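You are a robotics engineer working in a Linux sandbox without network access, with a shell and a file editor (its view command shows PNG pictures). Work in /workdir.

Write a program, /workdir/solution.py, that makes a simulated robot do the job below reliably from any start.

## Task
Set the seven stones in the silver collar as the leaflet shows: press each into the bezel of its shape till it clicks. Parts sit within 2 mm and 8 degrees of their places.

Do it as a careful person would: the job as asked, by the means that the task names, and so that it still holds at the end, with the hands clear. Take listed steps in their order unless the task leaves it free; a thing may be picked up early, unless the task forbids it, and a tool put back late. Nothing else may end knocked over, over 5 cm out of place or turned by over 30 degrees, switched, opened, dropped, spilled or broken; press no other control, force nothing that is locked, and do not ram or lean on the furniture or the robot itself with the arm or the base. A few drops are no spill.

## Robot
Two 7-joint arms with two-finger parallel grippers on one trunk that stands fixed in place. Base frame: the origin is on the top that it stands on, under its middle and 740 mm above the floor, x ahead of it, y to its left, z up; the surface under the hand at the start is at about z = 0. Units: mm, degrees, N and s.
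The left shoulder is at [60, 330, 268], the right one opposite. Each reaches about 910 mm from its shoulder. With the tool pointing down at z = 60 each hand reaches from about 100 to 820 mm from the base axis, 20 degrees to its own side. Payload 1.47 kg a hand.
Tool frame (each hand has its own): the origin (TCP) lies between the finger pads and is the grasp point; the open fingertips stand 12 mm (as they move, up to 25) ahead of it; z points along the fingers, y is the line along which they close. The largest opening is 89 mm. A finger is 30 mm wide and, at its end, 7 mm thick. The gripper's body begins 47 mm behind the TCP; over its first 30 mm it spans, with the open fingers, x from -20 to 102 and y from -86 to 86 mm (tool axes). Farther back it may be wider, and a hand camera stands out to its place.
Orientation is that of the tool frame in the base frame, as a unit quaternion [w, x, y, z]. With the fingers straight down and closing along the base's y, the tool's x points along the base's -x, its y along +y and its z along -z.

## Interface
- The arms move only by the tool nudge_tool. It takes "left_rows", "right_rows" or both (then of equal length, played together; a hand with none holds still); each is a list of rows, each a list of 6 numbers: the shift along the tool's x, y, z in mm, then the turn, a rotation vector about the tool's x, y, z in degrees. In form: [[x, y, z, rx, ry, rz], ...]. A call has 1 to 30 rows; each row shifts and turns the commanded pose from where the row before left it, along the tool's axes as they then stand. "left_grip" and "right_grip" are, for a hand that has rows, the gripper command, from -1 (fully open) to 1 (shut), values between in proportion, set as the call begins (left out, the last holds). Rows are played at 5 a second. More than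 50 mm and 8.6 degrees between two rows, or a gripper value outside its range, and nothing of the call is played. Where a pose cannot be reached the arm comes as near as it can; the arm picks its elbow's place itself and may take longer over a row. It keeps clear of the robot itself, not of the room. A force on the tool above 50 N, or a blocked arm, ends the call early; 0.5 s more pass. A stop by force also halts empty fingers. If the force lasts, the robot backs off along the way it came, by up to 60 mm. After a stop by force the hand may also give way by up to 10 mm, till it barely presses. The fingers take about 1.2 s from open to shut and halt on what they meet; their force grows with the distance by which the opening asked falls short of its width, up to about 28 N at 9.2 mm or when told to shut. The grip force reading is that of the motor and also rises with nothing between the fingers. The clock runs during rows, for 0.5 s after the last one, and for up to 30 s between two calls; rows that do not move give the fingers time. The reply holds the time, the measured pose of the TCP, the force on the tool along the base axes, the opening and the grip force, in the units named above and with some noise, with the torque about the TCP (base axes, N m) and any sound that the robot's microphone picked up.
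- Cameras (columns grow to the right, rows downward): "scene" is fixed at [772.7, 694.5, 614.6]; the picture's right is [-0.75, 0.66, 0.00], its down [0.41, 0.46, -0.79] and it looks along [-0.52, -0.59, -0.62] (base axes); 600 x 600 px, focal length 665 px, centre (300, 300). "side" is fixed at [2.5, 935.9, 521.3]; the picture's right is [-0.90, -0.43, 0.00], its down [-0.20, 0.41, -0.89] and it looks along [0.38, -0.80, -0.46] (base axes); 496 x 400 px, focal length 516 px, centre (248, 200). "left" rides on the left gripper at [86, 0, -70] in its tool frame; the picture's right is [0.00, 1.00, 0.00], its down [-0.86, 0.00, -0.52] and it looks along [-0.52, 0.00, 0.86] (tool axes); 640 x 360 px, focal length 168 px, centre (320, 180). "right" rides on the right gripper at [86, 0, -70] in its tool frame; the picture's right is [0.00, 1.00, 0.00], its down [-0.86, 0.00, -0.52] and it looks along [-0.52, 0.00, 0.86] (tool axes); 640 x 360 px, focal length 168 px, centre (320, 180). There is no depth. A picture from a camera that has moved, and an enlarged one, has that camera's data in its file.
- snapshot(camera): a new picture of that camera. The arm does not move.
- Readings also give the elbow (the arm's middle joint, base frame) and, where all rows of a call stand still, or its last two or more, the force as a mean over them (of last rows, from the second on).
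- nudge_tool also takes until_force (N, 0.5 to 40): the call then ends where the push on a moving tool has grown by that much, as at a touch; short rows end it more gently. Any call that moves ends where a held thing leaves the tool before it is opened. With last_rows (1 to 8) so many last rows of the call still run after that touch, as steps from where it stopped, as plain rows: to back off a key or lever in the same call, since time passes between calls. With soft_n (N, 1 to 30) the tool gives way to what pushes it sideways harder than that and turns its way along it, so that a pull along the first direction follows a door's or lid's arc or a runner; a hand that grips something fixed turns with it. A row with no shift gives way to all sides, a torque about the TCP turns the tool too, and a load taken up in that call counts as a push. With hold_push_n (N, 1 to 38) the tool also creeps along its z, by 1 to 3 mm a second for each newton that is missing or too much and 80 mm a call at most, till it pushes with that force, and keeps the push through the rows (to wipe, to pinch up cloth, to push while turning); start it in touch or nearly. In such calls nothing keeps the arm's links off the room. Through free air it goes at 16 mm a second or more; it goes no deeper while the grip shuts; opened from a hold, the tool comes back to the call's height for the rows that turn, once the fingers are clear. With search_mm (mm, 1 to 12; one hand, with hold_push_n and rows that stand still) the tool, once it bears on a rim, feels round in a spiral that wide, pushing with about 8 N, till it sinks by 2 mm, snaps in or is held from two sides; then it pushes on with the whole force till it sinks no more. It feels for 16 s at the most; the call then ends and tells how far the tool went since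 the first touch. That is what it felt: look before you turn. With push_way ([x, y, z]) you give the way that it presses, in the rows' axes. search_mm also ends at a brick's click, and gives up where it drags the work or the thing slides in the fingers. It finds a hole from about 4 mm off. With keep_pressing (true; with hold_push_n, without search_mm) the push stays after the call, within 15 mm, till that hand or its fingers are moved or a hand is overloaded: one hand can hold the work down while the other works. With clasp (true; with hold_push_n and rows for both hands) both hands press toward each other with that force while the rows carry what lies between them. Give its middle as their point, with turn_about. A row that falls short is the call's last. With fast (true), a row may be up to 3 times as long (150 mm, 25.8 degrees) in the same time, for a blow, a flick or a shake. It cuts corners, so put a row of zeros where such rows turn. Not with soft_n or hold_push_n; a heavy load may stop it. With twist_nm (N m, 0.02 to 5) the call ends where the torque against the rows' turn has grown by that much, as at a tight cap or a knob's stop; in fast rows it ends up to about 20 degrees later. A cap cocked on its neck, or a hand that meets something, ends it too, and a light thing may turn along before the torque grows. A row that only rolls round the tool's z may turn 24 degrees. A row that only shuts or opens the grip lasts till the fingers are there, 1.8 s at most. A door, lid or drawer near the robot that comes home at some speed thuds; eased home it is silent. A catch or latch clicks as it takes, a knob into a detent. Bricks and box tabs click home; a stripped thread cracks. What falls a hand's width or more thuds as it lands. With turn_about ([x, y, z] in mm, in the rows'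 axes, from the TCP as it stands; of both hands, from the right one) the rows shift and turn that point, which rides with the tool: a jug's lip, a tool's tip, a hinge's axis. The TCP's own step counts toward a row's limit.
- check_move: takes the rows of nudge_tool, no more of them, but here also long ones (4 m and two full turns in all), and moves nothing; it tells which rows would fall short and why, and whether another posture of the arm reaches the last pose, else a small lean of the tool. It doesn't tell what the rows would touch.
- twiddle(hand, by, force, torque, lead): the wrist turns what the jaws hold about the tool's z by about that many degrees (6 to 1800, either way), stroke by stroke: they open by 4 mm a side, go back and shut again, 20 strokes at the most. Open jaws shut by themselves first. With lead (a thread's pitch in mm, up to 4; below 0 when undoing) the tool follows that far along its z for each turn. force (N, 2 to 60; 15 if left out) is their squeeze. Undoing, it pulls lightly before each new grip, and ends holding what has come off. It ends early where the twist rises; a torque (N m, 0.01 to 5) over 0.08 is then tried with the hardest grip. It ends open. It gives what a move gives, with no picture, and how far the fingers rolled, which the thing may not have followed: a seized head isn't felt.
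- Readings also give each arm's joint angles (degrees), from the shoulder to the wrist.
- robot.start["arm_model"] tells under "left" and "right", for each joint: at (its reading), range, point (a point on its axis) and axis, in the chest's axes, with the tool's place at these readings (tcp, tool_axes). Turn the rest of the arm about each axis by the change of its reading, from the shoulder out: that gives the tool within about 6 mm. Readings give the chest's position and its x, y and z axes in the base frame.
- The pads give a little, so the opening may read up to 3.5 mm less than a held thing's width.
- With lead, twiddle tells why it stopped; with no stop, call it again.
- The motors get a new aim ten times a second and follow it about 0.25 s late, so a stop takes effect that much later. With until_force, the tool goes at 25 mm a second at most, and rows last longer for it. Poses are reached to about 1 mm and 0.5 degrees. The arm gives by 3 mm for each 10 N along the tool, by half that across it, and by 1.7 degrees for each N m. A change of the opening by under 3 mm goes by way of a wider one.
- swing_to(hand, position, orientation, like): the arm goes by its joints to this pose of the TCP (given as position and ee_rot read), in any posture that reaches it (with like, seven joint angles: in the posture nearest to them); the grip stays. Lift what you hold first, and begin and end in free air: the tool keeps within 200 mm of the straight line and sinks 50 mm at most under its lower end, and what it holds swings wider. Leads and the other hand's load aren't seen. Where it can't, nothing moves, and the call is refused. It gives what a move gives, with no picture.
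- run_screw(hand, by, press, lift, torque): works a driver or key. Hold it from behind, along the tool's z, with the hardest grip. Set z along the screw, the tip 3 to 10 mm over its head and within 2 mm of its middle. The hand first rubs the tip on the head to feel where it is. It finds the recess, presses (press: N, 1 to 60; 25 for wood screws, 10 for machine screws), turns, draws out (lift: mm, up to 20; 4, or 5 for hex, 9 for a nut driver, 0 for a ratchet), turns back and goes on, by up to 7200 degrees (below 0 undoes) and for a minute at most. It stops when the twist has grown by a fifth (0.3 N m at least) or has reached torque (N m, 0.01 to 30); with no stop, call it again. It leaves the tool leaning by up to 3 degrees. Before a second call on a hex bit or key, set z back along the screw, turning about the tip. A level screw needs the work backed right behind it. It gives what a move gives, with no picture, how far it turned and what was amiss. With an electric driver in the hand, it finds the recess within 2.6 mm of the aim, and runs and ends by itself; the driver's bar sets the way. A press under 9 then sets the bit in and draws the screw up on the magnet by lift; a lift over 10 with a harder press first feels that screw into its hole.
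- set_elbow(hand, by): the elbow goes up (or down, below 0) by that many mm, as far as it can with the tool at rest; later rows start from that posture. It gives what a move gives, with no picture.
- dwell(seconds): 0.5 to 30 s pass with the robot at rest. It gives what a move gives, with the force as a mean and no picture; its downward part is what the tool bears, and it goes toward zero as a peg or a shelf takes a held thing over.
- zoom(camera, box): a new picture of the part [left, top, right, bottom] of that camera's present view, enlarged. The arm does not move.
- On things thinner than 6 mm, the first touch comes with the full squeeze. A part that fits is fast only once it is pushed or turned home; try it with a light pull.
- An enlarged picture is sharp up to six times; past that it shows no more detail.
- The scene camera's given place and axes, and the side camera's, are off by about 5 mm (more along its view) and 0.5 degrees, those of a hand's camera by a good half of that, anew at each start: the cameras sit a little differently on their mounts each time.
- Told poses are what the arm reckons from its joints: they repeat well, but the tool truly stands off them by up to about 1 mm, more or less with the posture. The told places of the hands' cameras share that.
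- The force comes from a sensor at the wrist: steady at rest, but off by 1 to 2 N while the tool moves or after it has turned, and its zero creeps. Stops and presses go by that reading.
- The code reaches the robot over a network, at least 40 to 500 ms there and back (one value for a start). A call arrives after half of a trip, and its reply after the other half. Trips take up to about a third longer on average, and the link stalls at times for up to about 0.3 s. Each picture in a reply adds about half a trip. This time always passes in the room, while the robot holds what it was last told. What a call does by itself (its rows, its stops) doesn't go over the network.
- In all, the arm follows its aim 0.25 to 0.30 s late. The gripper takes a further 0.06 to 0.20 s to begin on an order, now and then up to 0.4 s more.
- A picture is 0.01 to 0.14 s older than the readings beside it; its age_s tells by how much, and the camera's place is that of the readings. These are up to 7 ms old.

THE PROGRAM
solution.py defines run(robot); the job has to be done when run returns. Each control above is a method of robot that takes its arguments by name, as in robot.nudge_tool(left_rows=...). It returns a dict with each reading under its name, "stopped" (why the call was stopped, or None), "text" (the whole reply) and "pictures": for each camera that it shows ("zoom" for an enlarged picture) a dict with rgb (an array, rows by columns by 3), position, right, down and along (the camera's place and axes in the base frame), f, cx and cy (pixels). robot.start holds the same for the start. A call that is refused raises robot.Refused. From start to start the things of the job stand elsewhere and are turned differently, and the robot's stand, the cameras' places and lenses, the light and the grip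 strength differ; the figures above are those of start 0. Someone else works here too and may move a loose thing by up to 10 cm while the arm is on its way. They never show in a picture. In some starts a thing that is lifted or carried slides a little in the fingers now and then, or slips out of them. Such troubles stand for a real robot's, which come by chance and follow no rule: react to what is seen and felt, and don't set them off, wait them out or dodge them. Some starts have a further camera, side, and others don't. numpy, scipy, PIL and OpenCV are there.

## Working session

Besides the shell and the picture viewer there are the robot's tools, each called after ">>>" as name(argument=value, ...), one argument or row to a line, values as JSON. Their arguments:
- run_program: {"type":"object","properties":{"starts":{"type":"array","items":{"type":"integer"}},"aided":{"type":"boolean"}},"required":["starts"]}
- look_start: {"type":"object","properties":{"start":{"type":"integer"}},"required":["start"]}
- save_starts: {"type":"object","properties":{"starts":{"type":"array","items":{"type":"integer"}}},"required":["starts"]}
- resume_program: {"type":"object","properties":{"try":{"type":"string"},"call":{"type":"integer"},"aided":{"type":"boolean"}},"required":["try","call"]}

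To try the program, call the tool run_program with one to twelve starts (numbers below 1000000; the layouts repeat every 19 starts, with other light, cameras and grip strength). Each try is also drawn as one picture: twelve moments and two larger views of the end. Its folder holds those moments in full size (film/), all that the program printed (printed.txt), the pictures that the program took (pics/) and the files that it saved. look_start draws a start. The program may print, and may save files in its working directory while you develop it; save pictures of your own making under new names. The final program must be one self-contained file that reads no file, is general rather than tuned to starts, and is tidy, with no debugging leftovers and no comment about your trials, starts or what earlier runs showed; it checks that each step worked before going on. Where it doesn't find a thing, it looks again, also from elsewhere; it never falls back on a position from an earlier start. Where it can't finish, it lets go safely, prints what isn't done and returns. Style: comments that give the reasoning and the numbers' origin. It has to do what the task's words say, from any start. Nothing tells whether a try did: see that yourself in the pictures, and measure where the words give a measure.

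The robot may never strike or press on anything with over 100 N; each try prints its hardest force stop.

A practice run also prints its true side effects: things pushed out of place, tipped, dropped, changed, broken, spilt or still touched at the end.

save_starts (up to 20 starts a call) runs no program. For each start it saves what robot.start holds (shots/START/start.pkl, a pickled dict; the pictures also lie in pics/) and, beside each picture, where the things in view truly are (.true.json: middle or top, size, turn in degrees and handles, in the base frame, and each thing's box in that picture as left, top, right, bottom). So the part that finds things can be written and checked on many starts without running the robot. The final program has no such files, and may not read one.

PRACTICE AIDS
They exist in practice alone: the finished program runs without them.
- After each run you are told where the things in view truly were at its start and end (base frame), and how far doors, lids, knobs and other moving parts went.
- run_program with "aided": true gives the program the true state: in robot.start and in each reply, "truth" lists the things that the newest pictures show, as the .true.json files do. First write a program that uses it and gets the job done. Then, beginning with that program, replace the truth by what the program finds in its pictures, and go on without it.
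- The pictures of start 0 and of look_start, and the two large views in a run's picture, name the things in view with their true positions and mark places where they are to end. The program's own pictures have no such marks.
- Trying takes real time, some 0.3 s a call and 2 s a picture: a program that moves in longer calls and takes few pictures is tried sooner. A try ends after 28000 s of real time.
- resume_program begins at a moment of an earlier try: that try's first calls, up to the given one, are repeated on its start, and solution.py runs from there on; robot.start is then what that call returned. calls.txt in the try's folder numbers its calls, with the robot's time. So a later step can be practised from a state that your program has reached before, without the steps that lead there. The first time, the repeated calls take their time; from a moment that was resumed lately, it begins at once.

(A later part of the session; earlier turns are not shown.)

```bash
cd /workdir; cat src/4_grasp.py src/3_arm.py
```

```text
# ---------------------------------------------------------------- grasps

APPROACH = 40   # this much higher, the open fingertips are above all the stones, set ones too
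LEANS = range(-35, 61, 5)   # about the line of closing; beyond, the camera or the gripper's body meets the ground
FALL = 5        # the most that a stone may be let fall, where the fingers' corners keep it off the ground


@dataclass
class Grasp:
    kind: str
    tool: np.ndarray    # the tool's pose as it grips
    hold: np.ndarray    # the stone's pose in the tool's frame
    width: float
    opening: float      # before it grips

    def points(self):
        return np.vstack([hand_points(self.width), place(self.hold, BODY[self.kind])])

    def tool_for(self, stone_pose):
        return stone_pose @ inv(self.hold)

    def lifted(self):
        """High enough for the stone to pass over those that are set."""
        return withdrawn(self.tool, max(FLOOR + TOP + 9 - place(self.tool, self.points())[:, 2].min(), 15))


def sighting_pose(tool):
    """Up and back from a pose in a bezel, so far that the camera sees the bezel ahead of the stone."""
    return frame(np.r_[-25 * heading(bearing(tool[:, 0])), 22]) @ tool


def pinches(kind):
    """The ways to pinch a stone's wall: a frame between the two lines of touch, at the
    height of the stone's centre of mass; the width; and how far the lines are staggered."""
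    for angle in range(0, 360, 15):
        spun = level(0, 0, 0, angle)
        along, across = (OUTLINE[kind] @ spun[:2, :2]).T
        touch = [along[abs(across - end) < .05].mean() for end in (across.min(), across.max())]
        if np.ptp(touch) < .45 * np.ptp(across):    # within the pads' friction
            middle = spun @ frame((np.mean(touch), (across.min() + across.max()) / 2, 5.5))
            yield middle, round(np.ptp(across), 1), np.ptp(touch)


def bite(hold, width, stagger):
    """How much of the wall's height the pads cover, on the worse side; hold is that of a pinch's frame."""
    lines = place(hold, lattice([-stagger / 2, stagger / 2], [0], np.arange(.1, WALL, .2) - 5.5))
    beyond = np.maximum([abs(lines[:, 0]) - 11, lines[:, 2] - tip_length(width) + 4], 0)
    return .2 * (norm(beyond, axis=0) < 4).reshape(2, -1).sum(1).min()


def fall_from(grasp, lean):
    """How far the stone falls if it is let go at this lean, with a corner of the fingers 1 over the ground."""
    up = (DOWN @ frame(turn=(0, lean, 0)))[2, :3]
    lowest = (place(grasp.hold, BODY[grasp.kind]) @ up).min()
    return max(lowest - (finger_points(grasp.width, grasp.width, 1.2) @ up).min() + 1, 0)


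def alike(a, b):
    """Whether two poses of the tool put the fingers in about the same places."""
    return norm(a[:3, 3] - b[:3, 3]) < 20 and abs(a[:3, 1] @ b[:3, 1]) > .9 and a[:3, 2] @ b[:3, 2] > .97


def grasps_for(kind, pose, arm, site, tilt_to_lay=0):
    """Grasps that the arm can get to with the fingers clear, best first, each with the arm's angles there.

    They allow the stone to be let go at that tilt or less. For a tilt of 0 they are firm and
    fit for pressing: squarely across the stone's narrowest width, and upright on it.
    """
    options, firm = [], tilt_to_lay == 0
    for number, (middle, width, stagger) in enumerate(pinches(kind)):
        if firm and (stagger > 1 or width > np.ptp(OUTLINE[kind][:, 1]) + .3):
            continue
        for lean in [0] if firm else range(-180, 180, 5):
            axes = DOWN @ frame(turn=(0, lean, 0)) @ frame((0, 0, -tip_length(width)))
            rough = pose @ middle @ axes
            strain = arm.strain(rough)
            lean_to_lay = lean - np.clip(lean, -tilt_to_lay, tilt_to_lay)
            if strain > 90 or abs(rough[2, 1]) > .55 or not LEANS[0] <= lean_to_lay <= LEANS[-1]:
                continue
            misses = sum(alike(rough, miss) for miss in site.misses)
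            if firm and misses > 1:     # by way of the disc there are other grasps to try
                continue
            # The narrower the pinch, the less a stone tends to twist out of it.
            strain += 6 * width + lean_to_lay ** 2 / 90 + 40 * misses
            # At a depth of 0.9 the fingertips are 4.6 over the stone's base, 1 clear of a rim.
            for aside, depth in product((0, 4, -4, 7, -7, 10, -10), (.9, .2) if firm else (3.8, 2.6, 1.4, .3, -.6)):
                tool = axes @ frame((aside, 0, depth + stagger / 2 * abs(axes[0, 2])))
                grasp = Grasp(kind, pose @ middle @ tool, inv(middle @ tool), width, width)
                held, fall = bite(inv(tool), width, stagger), fall_from(grasp, lean_to_lay)
                cost = strain + stagger + 1.5 * abs(aside) - 8 * min(held, 6) + .1 * abs(lean) + 15 * fall
                cost += 100 * max(3 - held, 0)      # with less of the wall, the pads may ride up over the dome
                if held > 1.9 and fall < FALL:
                    # Room inside and outside the open fingers is welcome, but not a must.
                    options += [(cost - 3 * play - 5 * margin, (number, lean), margin,
                                 replace(grasp, opening=width + play))
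                                for play, margin in ((10, 4.5), (10, 1.2), (5, 1.2))]
    ruled_out = set()
    for _, attitude, margin, grasp in sorted(options, key=lambda option: option[0]):
        fingers = finger_points(grasp.width, grasp.opening, margin)
        if attitude in ruled_out or site.headroom(place(grasp.tool, fingers)) < .8:
            continue
        hand, over = hand_points(grasp.opening), withdrawn(grasp.tool, APPROACH)
        found = (all(arm.can_hold(tool, site, hand, 0) for tool in (grasp.tool, over, grasp.lifted()))
                 and arm.route(arm.pose, over, arm.joints, site, hand))
        if found and arm.confirms(found[0][::4] + [over, grasp.tool, grasp.lifted()]):
            yield grasp, found[1]
        else:
            ruled_out.add(attitude)


def can_deliver(grasp, joints, goal, over, arm, site):
    """Whether the held stone can be brought, by way of the pose over, to where the tool is at goal."""
    return (site.headroom(place(goal, finger_points(grasp.width, grasp.width + RELEASE, 1.2))) > .5
            and all(arm.can_hold(tool, site, hand_points(grasp.width), 0) for tool in (goal, over))
            and arm.route(grasp.lifted(), over, joints, site, grasp.points()) is not None)


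def plan_setting(kind, pose, arm, site):
    """A grasp and a seat into which it takes the stone; or None."""
    for grasp, joints in islice(grasps_for(kind, pose, arm, site), 12):
        options = []
        for seat, spin in product(site.free_seats(kind), range(0, 360, SYMMETRY[kind])):
            spun = replace(grasp, hold=grasp.hold @ level(0, 0, 0, spin))
            goal = spun.tool_for(site.collar @ seat.pose)
            options.append((arm.strain(goal) + .05 * norm(goal[:3, 3] - pose[:3, 3]), spun, seat, goal))
        for cost, spun, seat, goal in sorted(options, key=lambda option: option[0]):
            if cost < np.inf and can_deliver(spun, joints, goal, sighting_pose(goal), arm, site):
                return spun, seat
    return None


def plan_tipping(kind, pose, arm, site):
    """Two poses between which the shut fingers push a stone from its side onto its base; or None.

    Touched at two thirds of its height, it topples once that point has gone 9 ahead and 4 up.
    """
    body = place(pose, BODY[kind])
    foot, height = body[:, 2].min(), np.ptp(body[:, 2])
    middle = level(*body.mean(0)[:2], foot + height * 2 / 3 + tip_length(0), bearing(pose[:, 2]))
    landing = site.heights[site.cells(place(middle, [-height, 0, 0]))]
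    if abs(tilt_of(pose) - 90) > 15 or abs(landing - foot) > 7:
        return None
    for hand in sorted((level(0, 0, 0, turn) @ DOWN for turn in (90, -90)), key=lambda hand: arm.strain(middle @ hand)):
        # The dome stands 4 before this middle and a finger is 7 thick, so the stroke begins 5 clear.
        stroke = [middle @ frame(shift) @ hand for shift in ((16, 0, -2), (-4, 0, 4))]
        if all(arm.can_hold(tool, site, hand_points(0), 2) for tool in stroke):
            return stroke
    return None


def pushers():
    """Poses of the shut fingers for a push along x that begins at the origin, each with
    how far they reach to both sides of that line: a glancing push only jams the stone."""
    for yaw, bank in product(range(0, 360, 90), range(-50, 51, 10)):
        hand = frame(turn=(bank, 0, 0)) @ level(0, 0, 0, yaw) @ DOWN
        x, y, z = place(hand, finger_points(0, 0)).T
        face = y[z < z.min() + WALL - 2]
        front = x[z < z.min() + 25].max()       # no stone stands higher
        for line in np.arange(face.min() + 4, face.max() - 3, 1.5):
            yield frame((-front, -line, -z.min())) @ hand, min(line - face.min(), face.max() - line)


def plan_pushing(kind, pose, arm, site, distance):
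    """Two poses between which the shut fingers push a hemmed-in stone toward more room; or None."""
    body = place(pose, BODY[kind])
    foot = np.r_[body.mean(0)[:2], body[:, 2].min()]
    core = .7 * body + .3 * body.mean(0)        # so that what the stone touches now does not count
    hand, strokes = hand_points(0), []
    for way in range(0, 360, 5):
        lane = level(*foot, bearing(site.board[:, 0]) + way)
        shift = distance * lane[:3, 0]
        if (not all(site.is_clear(core + part * shift, 0, leaflet_gap=0) for part in (.4, .7, 1))
                or site.headroom(core + shift) > 10):       # it may go off a mat, but not off the board
            continue
        room, back = site.room_around(foot + shift), place(inv(lane), body)[:, 0].min()
        for pusher, cover in pushers():
            poses = [lane @ frame((back + ahead, 0, 2)) @ pusher for ahead in (-4, distance / 2, distance)]
            poses.insert(0, withdrawn(poses[0], APPROACH))
            if all(site.headroom(place(tool, finger_points(0, 0, 3))) > -2 and site.is_clear(place(tool, hand), 1)
                   for tool in poses):
                misses = sum(alike(poses[1], miss) for miss in site.misses)
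                strokes.append((arm.strain(poses[1]) + 40 * misses - 200 * room - 6 * min(cover, 9), poses))
    in_reach = (poses for cost, poses in sorted(strokes, key=lambda stroke: stroke[0])
                if cost < np.inf and all(arm.can_hold(tool, site, hand, 1) for tool in poses))
    return next(((poses[1], poses[-1]) for poses in islice(in_reach, 30) if arm.confirms(poses)), None)


def spot_on_disc(grasp, joints, arm, site, tilt_to_lay=180):
    """The tool's pose for laying the held stone on the disc; or None.

    Let go at a tilt of up to 35, a stone settles on its base. On its side it
    stands only if let go within about 10 degrees of that, and so on its dome.
    """
    options = []
    for yaw, lean in product(range(0, 360, 15), LEANS):
        tool = site.board @ level(*DISC_MIDDLE, 0, yaw) @ DOWN @ frame(turn=(0, lean, 0))
        pose = tool @ grasp.hold
        tilt, fall = tilt_of(pose), fall_from(grasp, lean)
        if fall < FALL and tilt < tilt_to_lay + 13 and (tilt < 38 or 78 < tilt < 93 or tilt > 168):
            body = place(pose, BODY[grasp.kind])
            if 78 < tilt < 93:      # next, the hand will lean toward the dome, which it does best sideways
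                unturned = wrap(bearing(pose[:, 2]) - bearing(tool[:2, 3] - arm.shoulder) - 90, 180)
            else:                   # the wrist may not get round to every heading of the teardrop
                unturned = wrap(bearing(pose[:, 0]) - bearing(site.collar[:, 0])) * (grasp.kind == "teardrop")
            for aside in [(0, 0), *32 * NORMALS[::8]]:
                shift = np.r_[tool[:2, 3] - body.mean(0)[:2] + aside, DISC_TOP + fall - body[:, 2].min()]
                goal = frame(shift) @ tool
                options.append((arm.strain(goal) + 2 * tilt + 15 * fall + (unturned / 30) ** 2 + norm(aside), goal))
    for cost, goal in sorted(options, key=lambda option: option[0]):
        if cost < np.inf and can_deliver(grasp, joints, goal, raised(goal, 20), arm, site):
            return goal
    return None


def plan_laying(kind, pose, arm, site):
    """A grasp, and the tool's pose in which it lays the stone on the disc; or None.

    The hand leans only so far, so a stone that is upside down is put on its side first.
    Where there is no room to lean, it goes to the disc the way it lies.
    """
    for tilt_to_lay in (25, 90, 180)[:1 + round(tilt_of(pose) / 90)]:
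        for grasp, joints in islice(grasps_for(kind, pose, arm, site, tilt_to_lay), 40):
            goal = spot_on_disc(grasp, joints, arm, site, tilt_to_lay)
            if goal is not None:
                return grasp, goal
    return None


# ---------------------------------------------------------------- the workplace

@dataclass(eq=False)
class Stone:
    """A loose stone: where it was last seen, how well, and how often it was tried there."""
    kind: str
    middle: np.ndarray
    weight: float = np.inf
    tries: int = 0


class Site:
    """What stands where, and a map of heights over the table with a cell for each mm."""
    CORNER, CELLS = np.array([-200, -1000]), (1300, 2000)

    def __init__(self, collar, leaflet, shoulders):
        self.collar = self.board = collar       # the collar has a little play on its board
        self.leaflet, self.shoulders = leaflet, shoulders
        self.filled, self.stones = [], []
        self.ever_seen = []     # a stone that was only hidden keeps its count of tries
        self.misses = []        # the tool's poses in all grasps and pushes since a stone last came up
        self.mats = np.zeros(self.CELLS, np.float32)
        self.heights = None
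        self.redraw()

    def free_seats(self, kind):
        return [seat for seat in SEATS if seat.kind == kind and seat not in self.filled]

    def seat_under(self, kind, pose):
        """The free seat in or on which a stone lies, if any."""
        for seat in self.free_seats(kind):
            if norm((self.collar @ seat.pose - pose)[:2, 3]) < 8:
                return seat
        return None

    def set_stones(self):
        return [place(self.collar, seat.stone) for seat in self.filled]

    def neighbour_of(self, stone):
        """The nearest loose stone under the hand's span that may yet be put aside on the disc."""
        disc = place(self.board, [*DISC_MIDDLE, 0])
        near = [other for other in self.stones if other is not stone and other.tries < 3
                and norm(other.middle - stone.middle) < 130 and norm(other.middle - disc) > DISC_RADIUS]
        return min(near, key=lambda other: norm(other.middle - stone.middle), default=None)

    def in_reach(self, point):
        return point[0] > -30 and min(norm(point[:2] - shoulder) for shoulder in self.shoulders) < 900

    def on_board(self, point, margin):
        local = place(inv(self.board), point)[:2]
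        return bool(np.all((local > BOARD.min(0) - margin) & (local < BOARD.max(0) + margin)))
< truncated lines 280-425 >
...he hand goes round the arm's
    column, and the wrist never rolls through its stop, which lies toward the shoulder.
    """

    def __init__(self, link, side):
        start = link.robot.start
        self.call, self.side, self.reply = link.call, side, start
        self.grasp = None
        model = start["arm_model"][side]
        chest = np.eye(4)
        chest[:3] = np.c_[np.transpose(start["chest axes"]), start["chest position"]]
        self.zero, self.limits = np.array(model["at"]), np.array(model["range"])
        self.points, self.axes = place(chest, model["point"]), np.array(model["axis"]) @ chest[:3, :3].T
        self.zero_tool = np.eye(4)
        self.zero_tool = inv(self.links(self.joints)[2]) @ self.pose    # so that the model gives the present pose
        self.shoulder = self.points[0, :2]
        self.roll_sign = -np.sign(self.axes[6] @ self.zero_tool[:3, 2])
        self.berth = 0      # how far it may swing out of the other arm's way
        self.lens = View(start["pictures"][side])
        # The camera's told place on the tool, and the correction that calibration finds for it.
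        self.camera, self.mount = inv(self.pose) @ self.lens.pose, np.eye(4)
        self.table_tint = self.find_table_tint(self.lens)

    @staticmethod
    def find_table_tint(view):
        """The table is the greenest large surface below the hand."""
        pixels = view.project(lattice(np.arange(100, 600, 10), np.arange(-420, 420, 10), [0]))
        tints = np.stack([view.read(view.tint[..., c], pixels) for c in range(3)], 1)
        tints = tints[np.isfinite(tints[:, 0])]
        paleness = tints[:, 0] + tints[:, 1]
        return np.median(tints[paleness < np.percentile(paleness, 10) + .12], 0)

    def note_room(self, view):
        """The arm swings outward only over more table: past its edge there may be a wall."""
        beside = lattice(np.arange(100, 500, 10), [self.shoulder[1] + 180 * np.sign(self.shoulder[1])], [0])
        if np.mean(view.read(view.likeness(TABLE), view.project(beside)) > .4) > .3:
            self.berth = 25

    # Readings

    @property
    def pose(self):
        w, x, y, z = self.reply[self.side + "_ee_rot"]
        return frame(self.reply[self.side + "_position"], Rotation.from_quat([x, y, z, w]).as_rotvec(degrees=True))

    @property
    def joints(self):
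        return np.array(self.reply[self.side + "_joint angles"], float)

    @property
    def opening(self):
        return self.reply[self.side + "_grip_width"]

    @property
    def holding(self):
        return self.grasp is not None and self.opening > TOP - 2     # no stone is thinner than it is high

    def look(self, points):
        """A new picture, enlarged to hold these points; it is sharp up to six times."""
        size = np.array(self.lens.hidden.shape[::-1])
        pixels = np.clip(self.lens.pixels(place(inv(self.pose @ self.camera @ self.mount), points)), 0, size)
        half = size / 2 * np.clip((np.ptp(pixels, axis=0) / size).max(), 1 / 6, .9)
        middle = np.clip((pixels.min(0) + pixels.max(0)) / 2, half, size - half)
        reply = self.call("zoom", camera=self.side, box=np.r_[middle - half, middle + half].round(2).tolist())
        view = View(reply["pictures"]["zoom"], self.table_tint, self.mount)
        view.hidden = view.cover([place(self.pose, block) for block in finger_blocks(self.opening)])
        return view

    # Planning

    def to_terms(self, pose):
        out = pose[:2, 3] - self.shoulder
        local = level(0, 0, 0, -bearing(out)) @ pose
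        tilt = turn_onto([0, 0, -1], local[:3, 2])
        return np.r_[norm(out), bearing(out), pose[2, 3], bearing((frame(turn=-tilt) @ local)[:, 0]), tilt[:2]]

    def from_terms(self, terms):
        reach, swing, z, roll, *tilt = terms
        return level(*self.shoulder, 0, swing) @ frame((reach, 0, z), (*tilt, 0)) @ level(0, 0, 0, roll) @ DOWN

    def aloft(self, reach=280, swing=0, roll=90):
        """A pose far above all that stands on the table, by default the one to rest in.

        The angles count away from the other arm, the swing from the arm's berth.
        """
        side = np.sign(self.shoulder[1])
        return self.from_terms([reach, side * (self.berth + swing), 420, side * roll, 0, 0])

    @staticmethod
    def easy_lean(reach):
        """Upright, the elbow is folded at a reach of 235 and straight at 700; beyond, the hand leans."""
        return .235 * max(260 - reach, 0) - min(.28 * max(reach - 680, 0), 50)

    def strain(self, pose):
        """How awkward a pose is, in degrees of lean or their worth; infinite if out of the question."""
        reach, _, _, roll, *tilt = self.to_terms(pose)
        if abs(roll) > 150 or norm(tilt) > 64:
            return np.inf
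        return norm(np.subtract(tilt, [0, self.easy_lean(reach)])) + (roll / 30) ** 2

    def links(self, joints):
        """The joints' points and axes and the tool's pose at these angles."""
        moved, points, axes = np.eye(4), [], []
        for point, axis, angle in zip(self.points, self.axes, joints - self.zero):
            points.append(place(moved, point))
            axes.append(moved[:3, :3] @ axis)
            joint = frame(turn=axis * angle)
            joint[:3, 3] = point - joint[:3, :3] @ point
            moved = moved @ joint
        return np.array(points), np.array(axes), moved @ self.zero_tool

    def best_twist(self, joints):
        """With no twist of the upper arm the elbow is on top; where there may be a wall, it is tipped
        inward. That takes opposite twists for an upper arm that leans back and one that leans ahead."""
        return 0 if self.berth else np.interp(joints[1], [-10, 60], [25, -10])

    def posture(self, pose, joints):
        """The angles near these that give the pose, tending to the best twist; None if near a stop."""
        for _ in range(12):
            points, axes, tool = self.links(joints)
            turn = cv2.Rodrigues(pose[:3, :3] @ tool[:3, :3].T)[0].ravel()
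            miss = np.r_[(pose[:3, 3] - tool[:3, 3]) / 200, turn]     # 200 mm weigh as one radian
            if norm(miss) < .005:
                break
            slope = np.vstack([np.cross(axes, tool[:3, 3] - points).T / 200, axes.T])
            back = slope.T @ inv(slope @ slope.T + 1e-3 * np.eye(6))
            relax = .1 * np.radians(self.best_twist(joints) - joints) * [0, 0, 1, 0, 0, 0, 0]
            change = back @ miss + relax - back @ slope @ relax
            joints = joints + np.degrees(change) * min(1, .4 / abs(change).max())
        else:
            return None
        return joints if np.all((joints > self.limits[:, 0] + 6) & (joints < self.limits[:, 1] - 6)) else None

    def spine(self, joints):
        """Points along the forearm and the wrist. The elbow's housing stands out 55 along its axis."""
        points, axes, tool = self.links(joints)
        forearm = [np.linspace(points[3] + out * axes[3], points[4], 10) for out in (-55, 55)]
        return np.vstack([*forearm, np.linspace(place(tool, [0, 0, -247]), points[6], 3)])

    def follow(self, poses, joints, site, hand, headroom):
        """The angles after going through these poses; None if the arm can't, or the hand's points touch."""
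        if not all(site.is_clear(place(pose, hand), headroom) for pose in poses):
            return None
        for pose in poses:
            joints = self.posture(pose, joints)
            if joints is None or site.leaflet_gap(self.spine(joints)) < 75:     # the links are up to 60 in radius
                return None
        return joints

    def easy_joints(self, terms):
        """The angles at this swing and roll with the elbow up and the hand upright at mid reach."""
        return np.array([terms[1] * np.sign(self.axes[0, 2]), -10, 0, 143, 0, 47, terms[3] * self.roll_sign])

    def can_hold(self, pose, site, hand, headroom):
        """A quick test of one pose, come to from an easy upright one."""
        terms = self.to_terms(pose)
        easy = np.r_[380, terms[1], 150, terms[3], 0, 0]
        joints = self.easy_joints(terms)
        halfway = self.posture(self.from_terms((easy + terms) / 2), joints)
        return self.follow([pose], joints if halfway is None else halfway, site, hand, headroom) is not None

    def stretch(self, corners):
        """Poses along straight lines between terms, well within a row (50 mm, 8.6 degrees) of each other."""
        poses = []
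        for a, b in zip(corners, corners[1:]):
            coarse = [self.from_terms(terms) for terms in np.linspace(a, b, 7)]
            steps = np.array([step_between(p, q) for p, q in zip(coarse, coarse[1:])])
            pace = 25 if self.grasp else 40
            count = 6 * max(norm(steps[:, :3], axis=1).max() / pace, norm(steps[:, 3:], axis=1).max() / 8)
            poses += [self.from_terms(terms) for terms in np.linspace(a, b, int(count) + 2)[1:]]
        return poses

    def route(self, start, goal, joints, site, hand):
        """A clear path and the angles at its end, or None: direct, else drawn in and then also higher."""
        a, b = self.to_terms(start), self.to_terms(goal)
        ways = [[]]
        for z in (0, 150, 340):
            near_a, near_b = (np.r_[290, end[1], max(end[2], z), end[3], 0, 0] for end in (a, b))
            over_a, over_b = (np.r_[end[:2], max(end[2] + 30, z), end[3:]] for end in (a, b))
            ways += [[over_a, over_b], [near_a], [near_b], [near_a, near_b]]
        for way in ways:
            poses = self.stretch([a, *way, b])
            end = self.follow(poses, joints, site, hand, 4)
            if end is not None:
                return poses, end
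        return None

    def rows_for(self, poses):
        """Rows count from the measured pose, so that the arm's steady lag of about 1 drops out of short moves."""
        return [step_between(a, b).tolist() for a, b in zip([self.pose] + poses, poses)]

    def confirms(self, poses):
        """Whether the robot itself finds all these poses in reach."""
        picks = np.unique(np.linspace(0, len(poses) - 1, 30).round().astype(int))
        with suppress(Setback):
            reply = self.call("check_move", **{self.side + "_rows": self.rows_for([poses[i] for i in picks])})
            return "fall short" not in reply["text"]
        return False

    # Moving

    def nudge(self, rows, opening=None, **options):
        """Play rows. Returns whether they were played to the end."""
        if opening is not None:
            options[self.side + "_grip"] = float(np.clip(1 - 2 * opening / OPEN, -1, 1))
        self.reply = self.call("nudge_tool", **{self.side + "_rows": rows}, **options)
        if "leant on" in self.reply["text"]:
            raise Setback(f"the {self.side} arm touched something")
        if self.grasp and not self.holding:
            raise Setback(f"the {self.grasp.kind} stone is no longer in the fingers")
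        return not self.reply["stopped"]

    def distance_to(self, pose):
        return norm(self.pose[:3, 3] - pose[:3, 3])

    def travel(self, poses, opening=None):
        for first in range(0, len(poses), 29):
            part = poses[first:first + 29]
            if not self.nudge(self.rows_for(part) + STILL, opening) or self.distance_to(part[-1]) > 10:
                raise Setback(f"the {self.side} arm did not get there ({self.reply['stopped'] or 'out of reach'})")

    def line(self, goal, pace=20):
        step = step_between(self.pose, goal)
        count = int(max(norm(step[:3]) / pace, norm(step[3:]) / 6)) + 1
        return [self.pose @ frame(step[:3] * i / count, step[3:] * i / count) for i in range(1, count + 1)]

    def feel_to(self, goal):
        """Go slowly, ending at a touch (5 N is clear of the sensor's noise). Returns whether it got about there."""
        return self.nudge(self.rows_for(self.line(goal, 3.5)) + STILL, until_force=5) or self.distance_to(goal) < 2

    def press(self, force, **options):
        self.nudge(STILL * 8, hold_push_n=force, **options)

    def let_go(self):
        """Open just enough to be free of the stone: there may be other stones close by."""
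        self.grasp = None
        self.nudge(STILL, self.opening + RELEASE)

    def rise(self, z=80):
        if self.pose[2, 3] < z - 3:
            self.travel(self.line(withdrawn(self.pose, z - self.pose[2, 3])))

    def take_posture(self, joints):
        with suppress(Setback):
            self.reply = self.call("swing_to", hand=self.side, position=self.reply[self.side + "_position"],
                                   orientation=self.reply[self.side + "_ee_rot"], like=joints.tolist())

    def straighten(self):
        """As the hand rolls, the upper arm twists and the elbow sags aside. Mend that, in
        steps of 15 degrees: the joints go straight there, so the hand sways, by up to 3."""
        for _ in range(5):
            joints = self.joints
            change = np.clip(self.best_twist(joints) - joints[2], -15, 15)
            for _ in range(6):
                joints = self.posture(self.pose, np.r_[joints[:2], self.joints[2] + change, joints[3:]])
                if joints is None:
                    return
            gain = norm(self.spine(joints) - self.spine(self.joints), axis=1).max()
            if abs(change) < 6 or gain < (20 if self.berth else 8):     # a posture is met to about 3 degrees
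                return
            self.take_posture(joints)

    def untwist(self):
        """Take the easy posture again; only for a hand that is aloft."""
        self.take_posture(self.easy_joints(self.to_terms(self.pose)))

    def cruise(self, poses, opening):
        """Travel in stages, shorter ones where there may be a wall, and straighten the elbow after each."""
        for part in np.array_split(poses, len(poses) // (10 if self.berth else 5) + 1):
            self.travel(list(part), opening)
            self.straighten()

    def soar(self, goal):
        """Go to a pose aloft while the room is still unknown: elbow up, then straight up."""
        self.straighten()
        start = self.to_terms(self.pose)
        start[3] = self.roll_sign * self.joints[6] + wrap(start[3] - self.roll_sign * self.joints[6])
        above = np.r_[start[:2], max(start[2], 360), start[3:]]
        self.cruise(self.stretch([start, above, self.to_terms(goal)]), OPEN)

    def go(self, goal, site, opening=OPEN):
        """Go there by a clear path. Returns False, with the hand unmoved, if there is none."""
        self.straighten()
        hand = self.grasp.points() if self.grasp else hand_points(opening)
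        found = self.route(self.pose, goal, self.joints, site, hand)
        if found is None or not self.confirms(found[0]):
            return False
        self.cruise(found[0], None if self.grasp else opening)
        return True

    def must_go(self, goal, site, opening=OPEN):
        if not self.go(goal, site, opening):
            raise Setback(f"the {self.side} arm finds no clear path")
```

```bash
cd /workdir/dev; ./sp 47 3002 | head -150
```

```text
[116] teardrop [ 461 -114 11 ] yaw -121 tilt 0 | dyaw 0 T 0 
[117] PLAN set right w 26 open 36 tt 0, 0, roll, 16 
[132] FLIP edge [276 37 24]
[150] !! teardrop stone is not where it was expected
[158] teardrop [278 20 17] yaw -15 tilt 89 | dyaw 91 T 90 
[159] PLAN lay left w 26 open 36 tt 24, [391, -56, 31, -47, 18, 16], [355, -24, 54, -35, -31, -44 ] 
[183] teardrop [386 169 33 ] yaw -25 tilt 0 | dyaw 0 T 0 
[184] PLAN set left w 26 open 36 tt 0, 0, roll, 0 
[207] SET teardrop 0
[216] oval [454 465 6 ] yaw 103 tilt 0 | dyaw 0 T 0 
[217] PLAN set left w 19 open 29 tt 0, 1, roll, 84 
[230] FLIP edge [280 37 31]
[235] !! oval stone is not where it was expected
[243] oval [278 17 11 ] yaw 2 tilt 0 | err [0 0 5 ] dyaw 0 T 180 
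[244] PLAN set left w 19 open 24 tt 0, 2, roll, 58 
[253] !! oval stone is no longer in the fingers
[263] oval [281 9 11 ] yaw -7 tilt 0 | err [0 0 5 ] dyaw 1 T 180 
[264] PLAN set left w 19 open 29 tt 0, 2, roll, 47 
[281] !! oval stone is no longer in the fingers
[291] oval [310 127 33 ] yaw 176 tilt 0 | err [0 0 3 ] dyaw -1 T 180 
[292] PLAN lay left w 19 open 29 tt 0, [322, -38, 54, 35, 0, 0 ], [365, -25, 54, -3, 0, 0 ] 
[314] oval [388 170 33] yaw -28 tilt 179 | dyaw 0 T 180 
[315] PLAN lay left w 19 open 29 tt 30, [377, -26, 56, -2, 1, 30], [346, -28, 54, 43, 41, -43] 
[332] !! oval stone is not where it was expected
[340] oval [381 188 37] yaw 106 tilt 87 | dyaw 88 T 90 
[356] oval [365 183 33 ] yaw 100 tilt 0 | dyaw 1 T 0 
[357] PLAN set left w 19 open 29 tt 0, 1, roll, -54 
[380] SET oval 1
[395] oval [ 369 -164 10] yaw 16 tilt 20 | dyaw -3 T 19 
[396] PLAN set right w 19 open 29 tt 21, 2, roll, -8 
[413] FLIP edge [268 36 28]
[429] !! oval stone is not where it was expected
[446] oval [260 -72 6] yaw -148 tilt 178 | dyaw 0 T 180 
[447] PLAN lay right w 19 open 29 tt 39, [338, 51, 29, -18, 14, 36 ], [579, 58, 55, -43, -34, -36] 
[471] !! oval stone is not where it was expected
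[482] oval [390 150 37 ] yaw 103 tilt 88 | dyaw -88 T 90 
[501] oval [375 147 33 ] yaw 111 tilt 0 | dyaw 0 T 0 
[502] PLAN set right w 19 open 29 tt 0, 2, roll, 55 
[529] SET oval 2
[550] square [222 44 6 ] yaw 57 tilt 0 | dyaw 0 T 0 
[551] PLAN set left w 20 open 30 tt 0, 4, roll, 29 
[565] FLIP collar [284 182 40 ]
[575] square [278 177 33] yaw 44 tilt 134 | err [ 0 0 -2] dyaw -12 T 48 
[576] PLAN lay left w 20 open 30 tt 24, [266, -34, 60, -11, 3, 24], [349, -28, 56, 43, 13, -14] 
[599] square [385 170 37] yaw -61 tilt 89 | dyaw -32 T 90 
[614] square [399 174 33 ] yaw 16 tilt 0 | dyaw 0 T 0 
[615] PLAN set left w 20 open 30 tt 0, 4, roll, 41 
[637] SET square 4
[648] square [168 431 9] yaw 47 tilt 15 | dyaw 1 T 15 
[649] PLAN lay left w 20 open 30 tt 26, [150, 44, 34, 0, -6, 25], [370, -25, 58, -3, 2, 34] 
[674] square [388 170 33 ] yaw 60 tilt 0 | dyaw 0 T 0 
[675] PLAN set left w 20 open 30 tt 0, 3, roll, -4 
[686] FLIP collar [333 96 40 ]
[696] square, [323, 90, 31 ], None 
[696] !! square stones outline is unclear
[704] square [325 89 35] yaw -120 tilt 84 | err [1 1 1] dyaw -21 T 90 
[705] PLAN lay left w 20 open 30 tt 40, [361, -41, 59, 75, -37, 12], [347, -25, 57, -4, -1, -14] 
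[728] square [378 175 33] yaw -25 tilt 179 | dyaw 0 T 180 
[729] PLAN lay left w 20 open 30 tt 60, [353, -22, 53, -93, -59, 3], [380, -28, 56, -46, 21, 20 ] 
[752] square [387 168 37] yaw 15 tilt 88 | dyaw 44 T 90 
[767] square [358 113 33] yaw -133 tilt 19 | err [0 0 1] dyaw -2 T 163 
[768] PLAN set left w 20 open 30 tt 19, 3, roll, 84 
[801] !! square stone stays on its bezels rim
[810] !! square stone is not where it was expected
[813] !! square stone is not where it was expected
[835] square [409 143 33] yaw 50 tilt 178 | dyaw -1 T 180 
[836] PLAN lay left w 26 open 36 tt 57, [381, -29, 53, 35, 32, -46], [381, -28, 56, -46, 25, 24] 
[845] !! fingers met something beside the square stone
[854] square [409 143 33] yaw 49 tilt 1 | err [-2 0 0] dyaw 0 T 180 
[855] PLAN set left w 20 open 30 tt 2, 3, roll, -12 
[914] !! square stone has not clicked
[996] square [390 157 33 ] yaw 15 tilt 0 | err [-1 0 0 ] dyaw 0 T 0 
[1009] PLAN lay left w 20 open 30 tt 0, [373, -27, 54, 43, 0, 0 ], [365, -25, 54, -3, 0, 0 ] 
[1030] square [388 170 33 ] yaw 60 tilt 0 | dyaw 0 T 0 
[1043] PLAN lay left w 20 open 30 tt 0, [364, -25, 54, -4, 0, 0 ], [365, -25, 54, -3, 0, 0 ] 
[1064] square [388 170 33 ] yaw 60 tilt 0 | dyaw 0 T 0 
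[1077] PLAN lay left w 20 open 30 tt 0, [365, -25, 54, -3, 0, 0 ], [365, -25, 54, -3, 0, 0 ] 
[1098] square [387 170 33 ] yaw 59 tilt 0 | dyaw 0 T 0 
[1111] PLAN lay left w 20 open 30 tt 0, [364, -26, 54, -4, 0, 0 ], [365, -25, 54, -3, 0, 0 ] 
[1132] square [388 170 33 ] yaw 60 tilt 0 | dyaw 0 T 0 
[1145] PLAN lay left w 20 open 30 tt 0, [365, -25, 54, -4, 0, 0 ], [365, -25, 54, -3, 0, 0 ] 
[1166] square [388 170 33 ] yaw 59 tilt 0 | dyaw 0 T 0 
[1179] PLAN lay left w 20 open 30 tt 0, [365, -25, 54, -4, 0, 0 ], [365, -25, 54, -3, 0, 0 ] 
[1200] square [388 169 33 ] yaw 60 tilt 0 | dyaw 0 T 0 
[1213] PLAN lay left w 20 open 30 tt 0, [365, -26, 54, -3, 0, 0 ], [365, -25, 54, -3, 0, 0 ] 
[1234] square [388 169 33 ] yaw 61 tilt 0 | dyaw 0 T 0 
[1247] PLAN lay left w 20 open 30 tt 0, [365, -26, 54, -2, 0, 0 ], [365, -25, 54, -3, 0, 0 ] 
[1268] square [388 170 33 ] yaw 60 tilt 0 | dyaw 0 T 0 
[1281] PLAN lay left w 20 open 30 tt 0, [364, -25, 54, -3, 0, 0 ], [365, -25, 54, -3, 0, 0 ] 
[1302] square [388 170 33 ] yaw 60 tilt 0 | dyaw 0 T 0 
[1315] PLAN lay left w 20 open 30 tt 0, [365, -25, 54, -4, 0, 0 ], [365, -25, 54, -3, 0, 0 ] 
[1336] square [387 170 33 ] yaw 60 tilt 0 | err [-1 0 0 ] dyaw 0 T 0 
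[1349] PLAN lay left w 20 open 30 tt 0, [364, -25, 54, -3, 0, 0 ], [365, -25, 54, -3, 0, 0 ] 
[1370] square [387 170 33 ] yaw 60 tilt 0 | dyaw 0 T 0 
[1383] PLAN lay left w 20 open 30 tt 0, [364, -25, 54, -3, 0, 0 ], [365, -25, 54, -3, 0, 0 ] 
[1477] square [341 238 33 ] yaw 44 tilt 0 | err [0 0 3 ] dyaw 0 T 180 
[1478] PLAN lay left w 20 open 30 tt 0, [296, -18, 54, 62, 0, 0 ], [337, -28, 54, 13, 0, 0 ] 
[1499] square [355 168 33] yaw -14 tilt 179 | dyaw 0 T 180 
[1500] PLAN lay left w 26 open 36 tt 60, [328, -31, 55, 61, 52, -28], [377, -29, 56, -60, 30, 17] 
[1512] !! square stone is no longer in the fingers
[1517] !! square stone is not where it was expected
[1534] !! square stone is not where it was expected
[1553] !! square stone is not where it was expected
[1573] !! square stone is not where it was expected
[1588] !! square stone is not where it was expected
[1618] square, [379, 171, 31 ], None 
[1618] !! square stones outline is unclear
[1630] square [368 174 33] yaw -13 tilt 179 | dyaw 0 T 180 
[1632] PLAN lay right w 20 open 30 tt 56, [574, 58, 54, 18, 18, -52], [609, 58, 56, 61, -30, 16] 
[1669] square [393 179 33 ] yaw 65 tilt 0 | dyaw 0 T 0 
[1670] PLAN set right w 20 open 30 tt 0, 3, roll, 8 
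[1694] SET square 3
[1716] round [208 197 6 ] yaw -3 tilt 0 | dyaw 0 T 0 
[1717] PLAN lay left w 18 open 28 tt 10, [198, -41, 28, -3, 0, 9], [365, -25, 55, -3, 0, 9] 
[1738] round [388 176 36] yaw -178 tilt 20 | err [-1 0 0] dyaw 0 T 90 
[1739] PLAN set left w 18 open 23 tt 20, 5, roll, 86 
[1747] !! round stone is no longer in the fingers
[1757] round, [388, 171, 31 ], None 
[1757] !! round stones outline is unclear
[1768] round [185 151 6 ] yaw 3 tilt 0 | err [0 1 0 ] dyaw 0 T 0 
[1769] PLAN lay left w 18 open 28 tt 5, [220, -54, 28, -4, 0, 4], [395, -23, 55, 8, 0, 4] 
[1791] round [420 171 33 ] yaw 1 tilt 0 | dyaw 0 T 0 
[1792] PLAN set left w 18 open 28 tt 0, 5, roll, 24 
[1803] FLIP collar [342 123 40 ]
[1809] !! round stone is not where it was expected
[1817] round, [388, 171, 31 ], None 
[1817] !! round stones outline is unclear
[1839] round [392 174 33] yaw 5 tilt 167 | err [ 0 -1 -2] dyaw 0 T 90 
[1840] PLAN lay right w 18 open 28 tt 17, [615, 56, 58, 18, -3, 16], [ 603, 58, 53, -103, -58, 14] 
[1861] !! right arm did not get there out of reach
[1878] round [384 175 33 ] yaw -9 tilt 0 | err [1 0 0 ] dyaw 0 T 0 
[1879] PLAN set right w 18 open 28 tt 0, 5, roll, 33 
[1902] SET round 5
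[1978] !! round stone is not where it was expected
[2054] !! round stone is not where it was expected
[2111] !! round stone is not where it was expected
[2169] !! round stone is not where it was expected
[2246] !! round stone is not where it was expected
[2323] !! round stone is not where it was expected
[2388] !! round stone is not where it was expected
[2432] !! round stone is not where it was expected
[2435] !! round stone is not where it was expected
[2438] !! round stone is not where it was expected
[2442] !! round stone is not where it was expected
[2556] !! round stone is not where it was expected
[2559] !! round stone is not where it was expected
[2562] !! round stone is not where it was expected
[2599] !! round stone is not where it was expected
[2636] !! round stone is not where it was expected
[2640] !! round stone is not where it was expected
```

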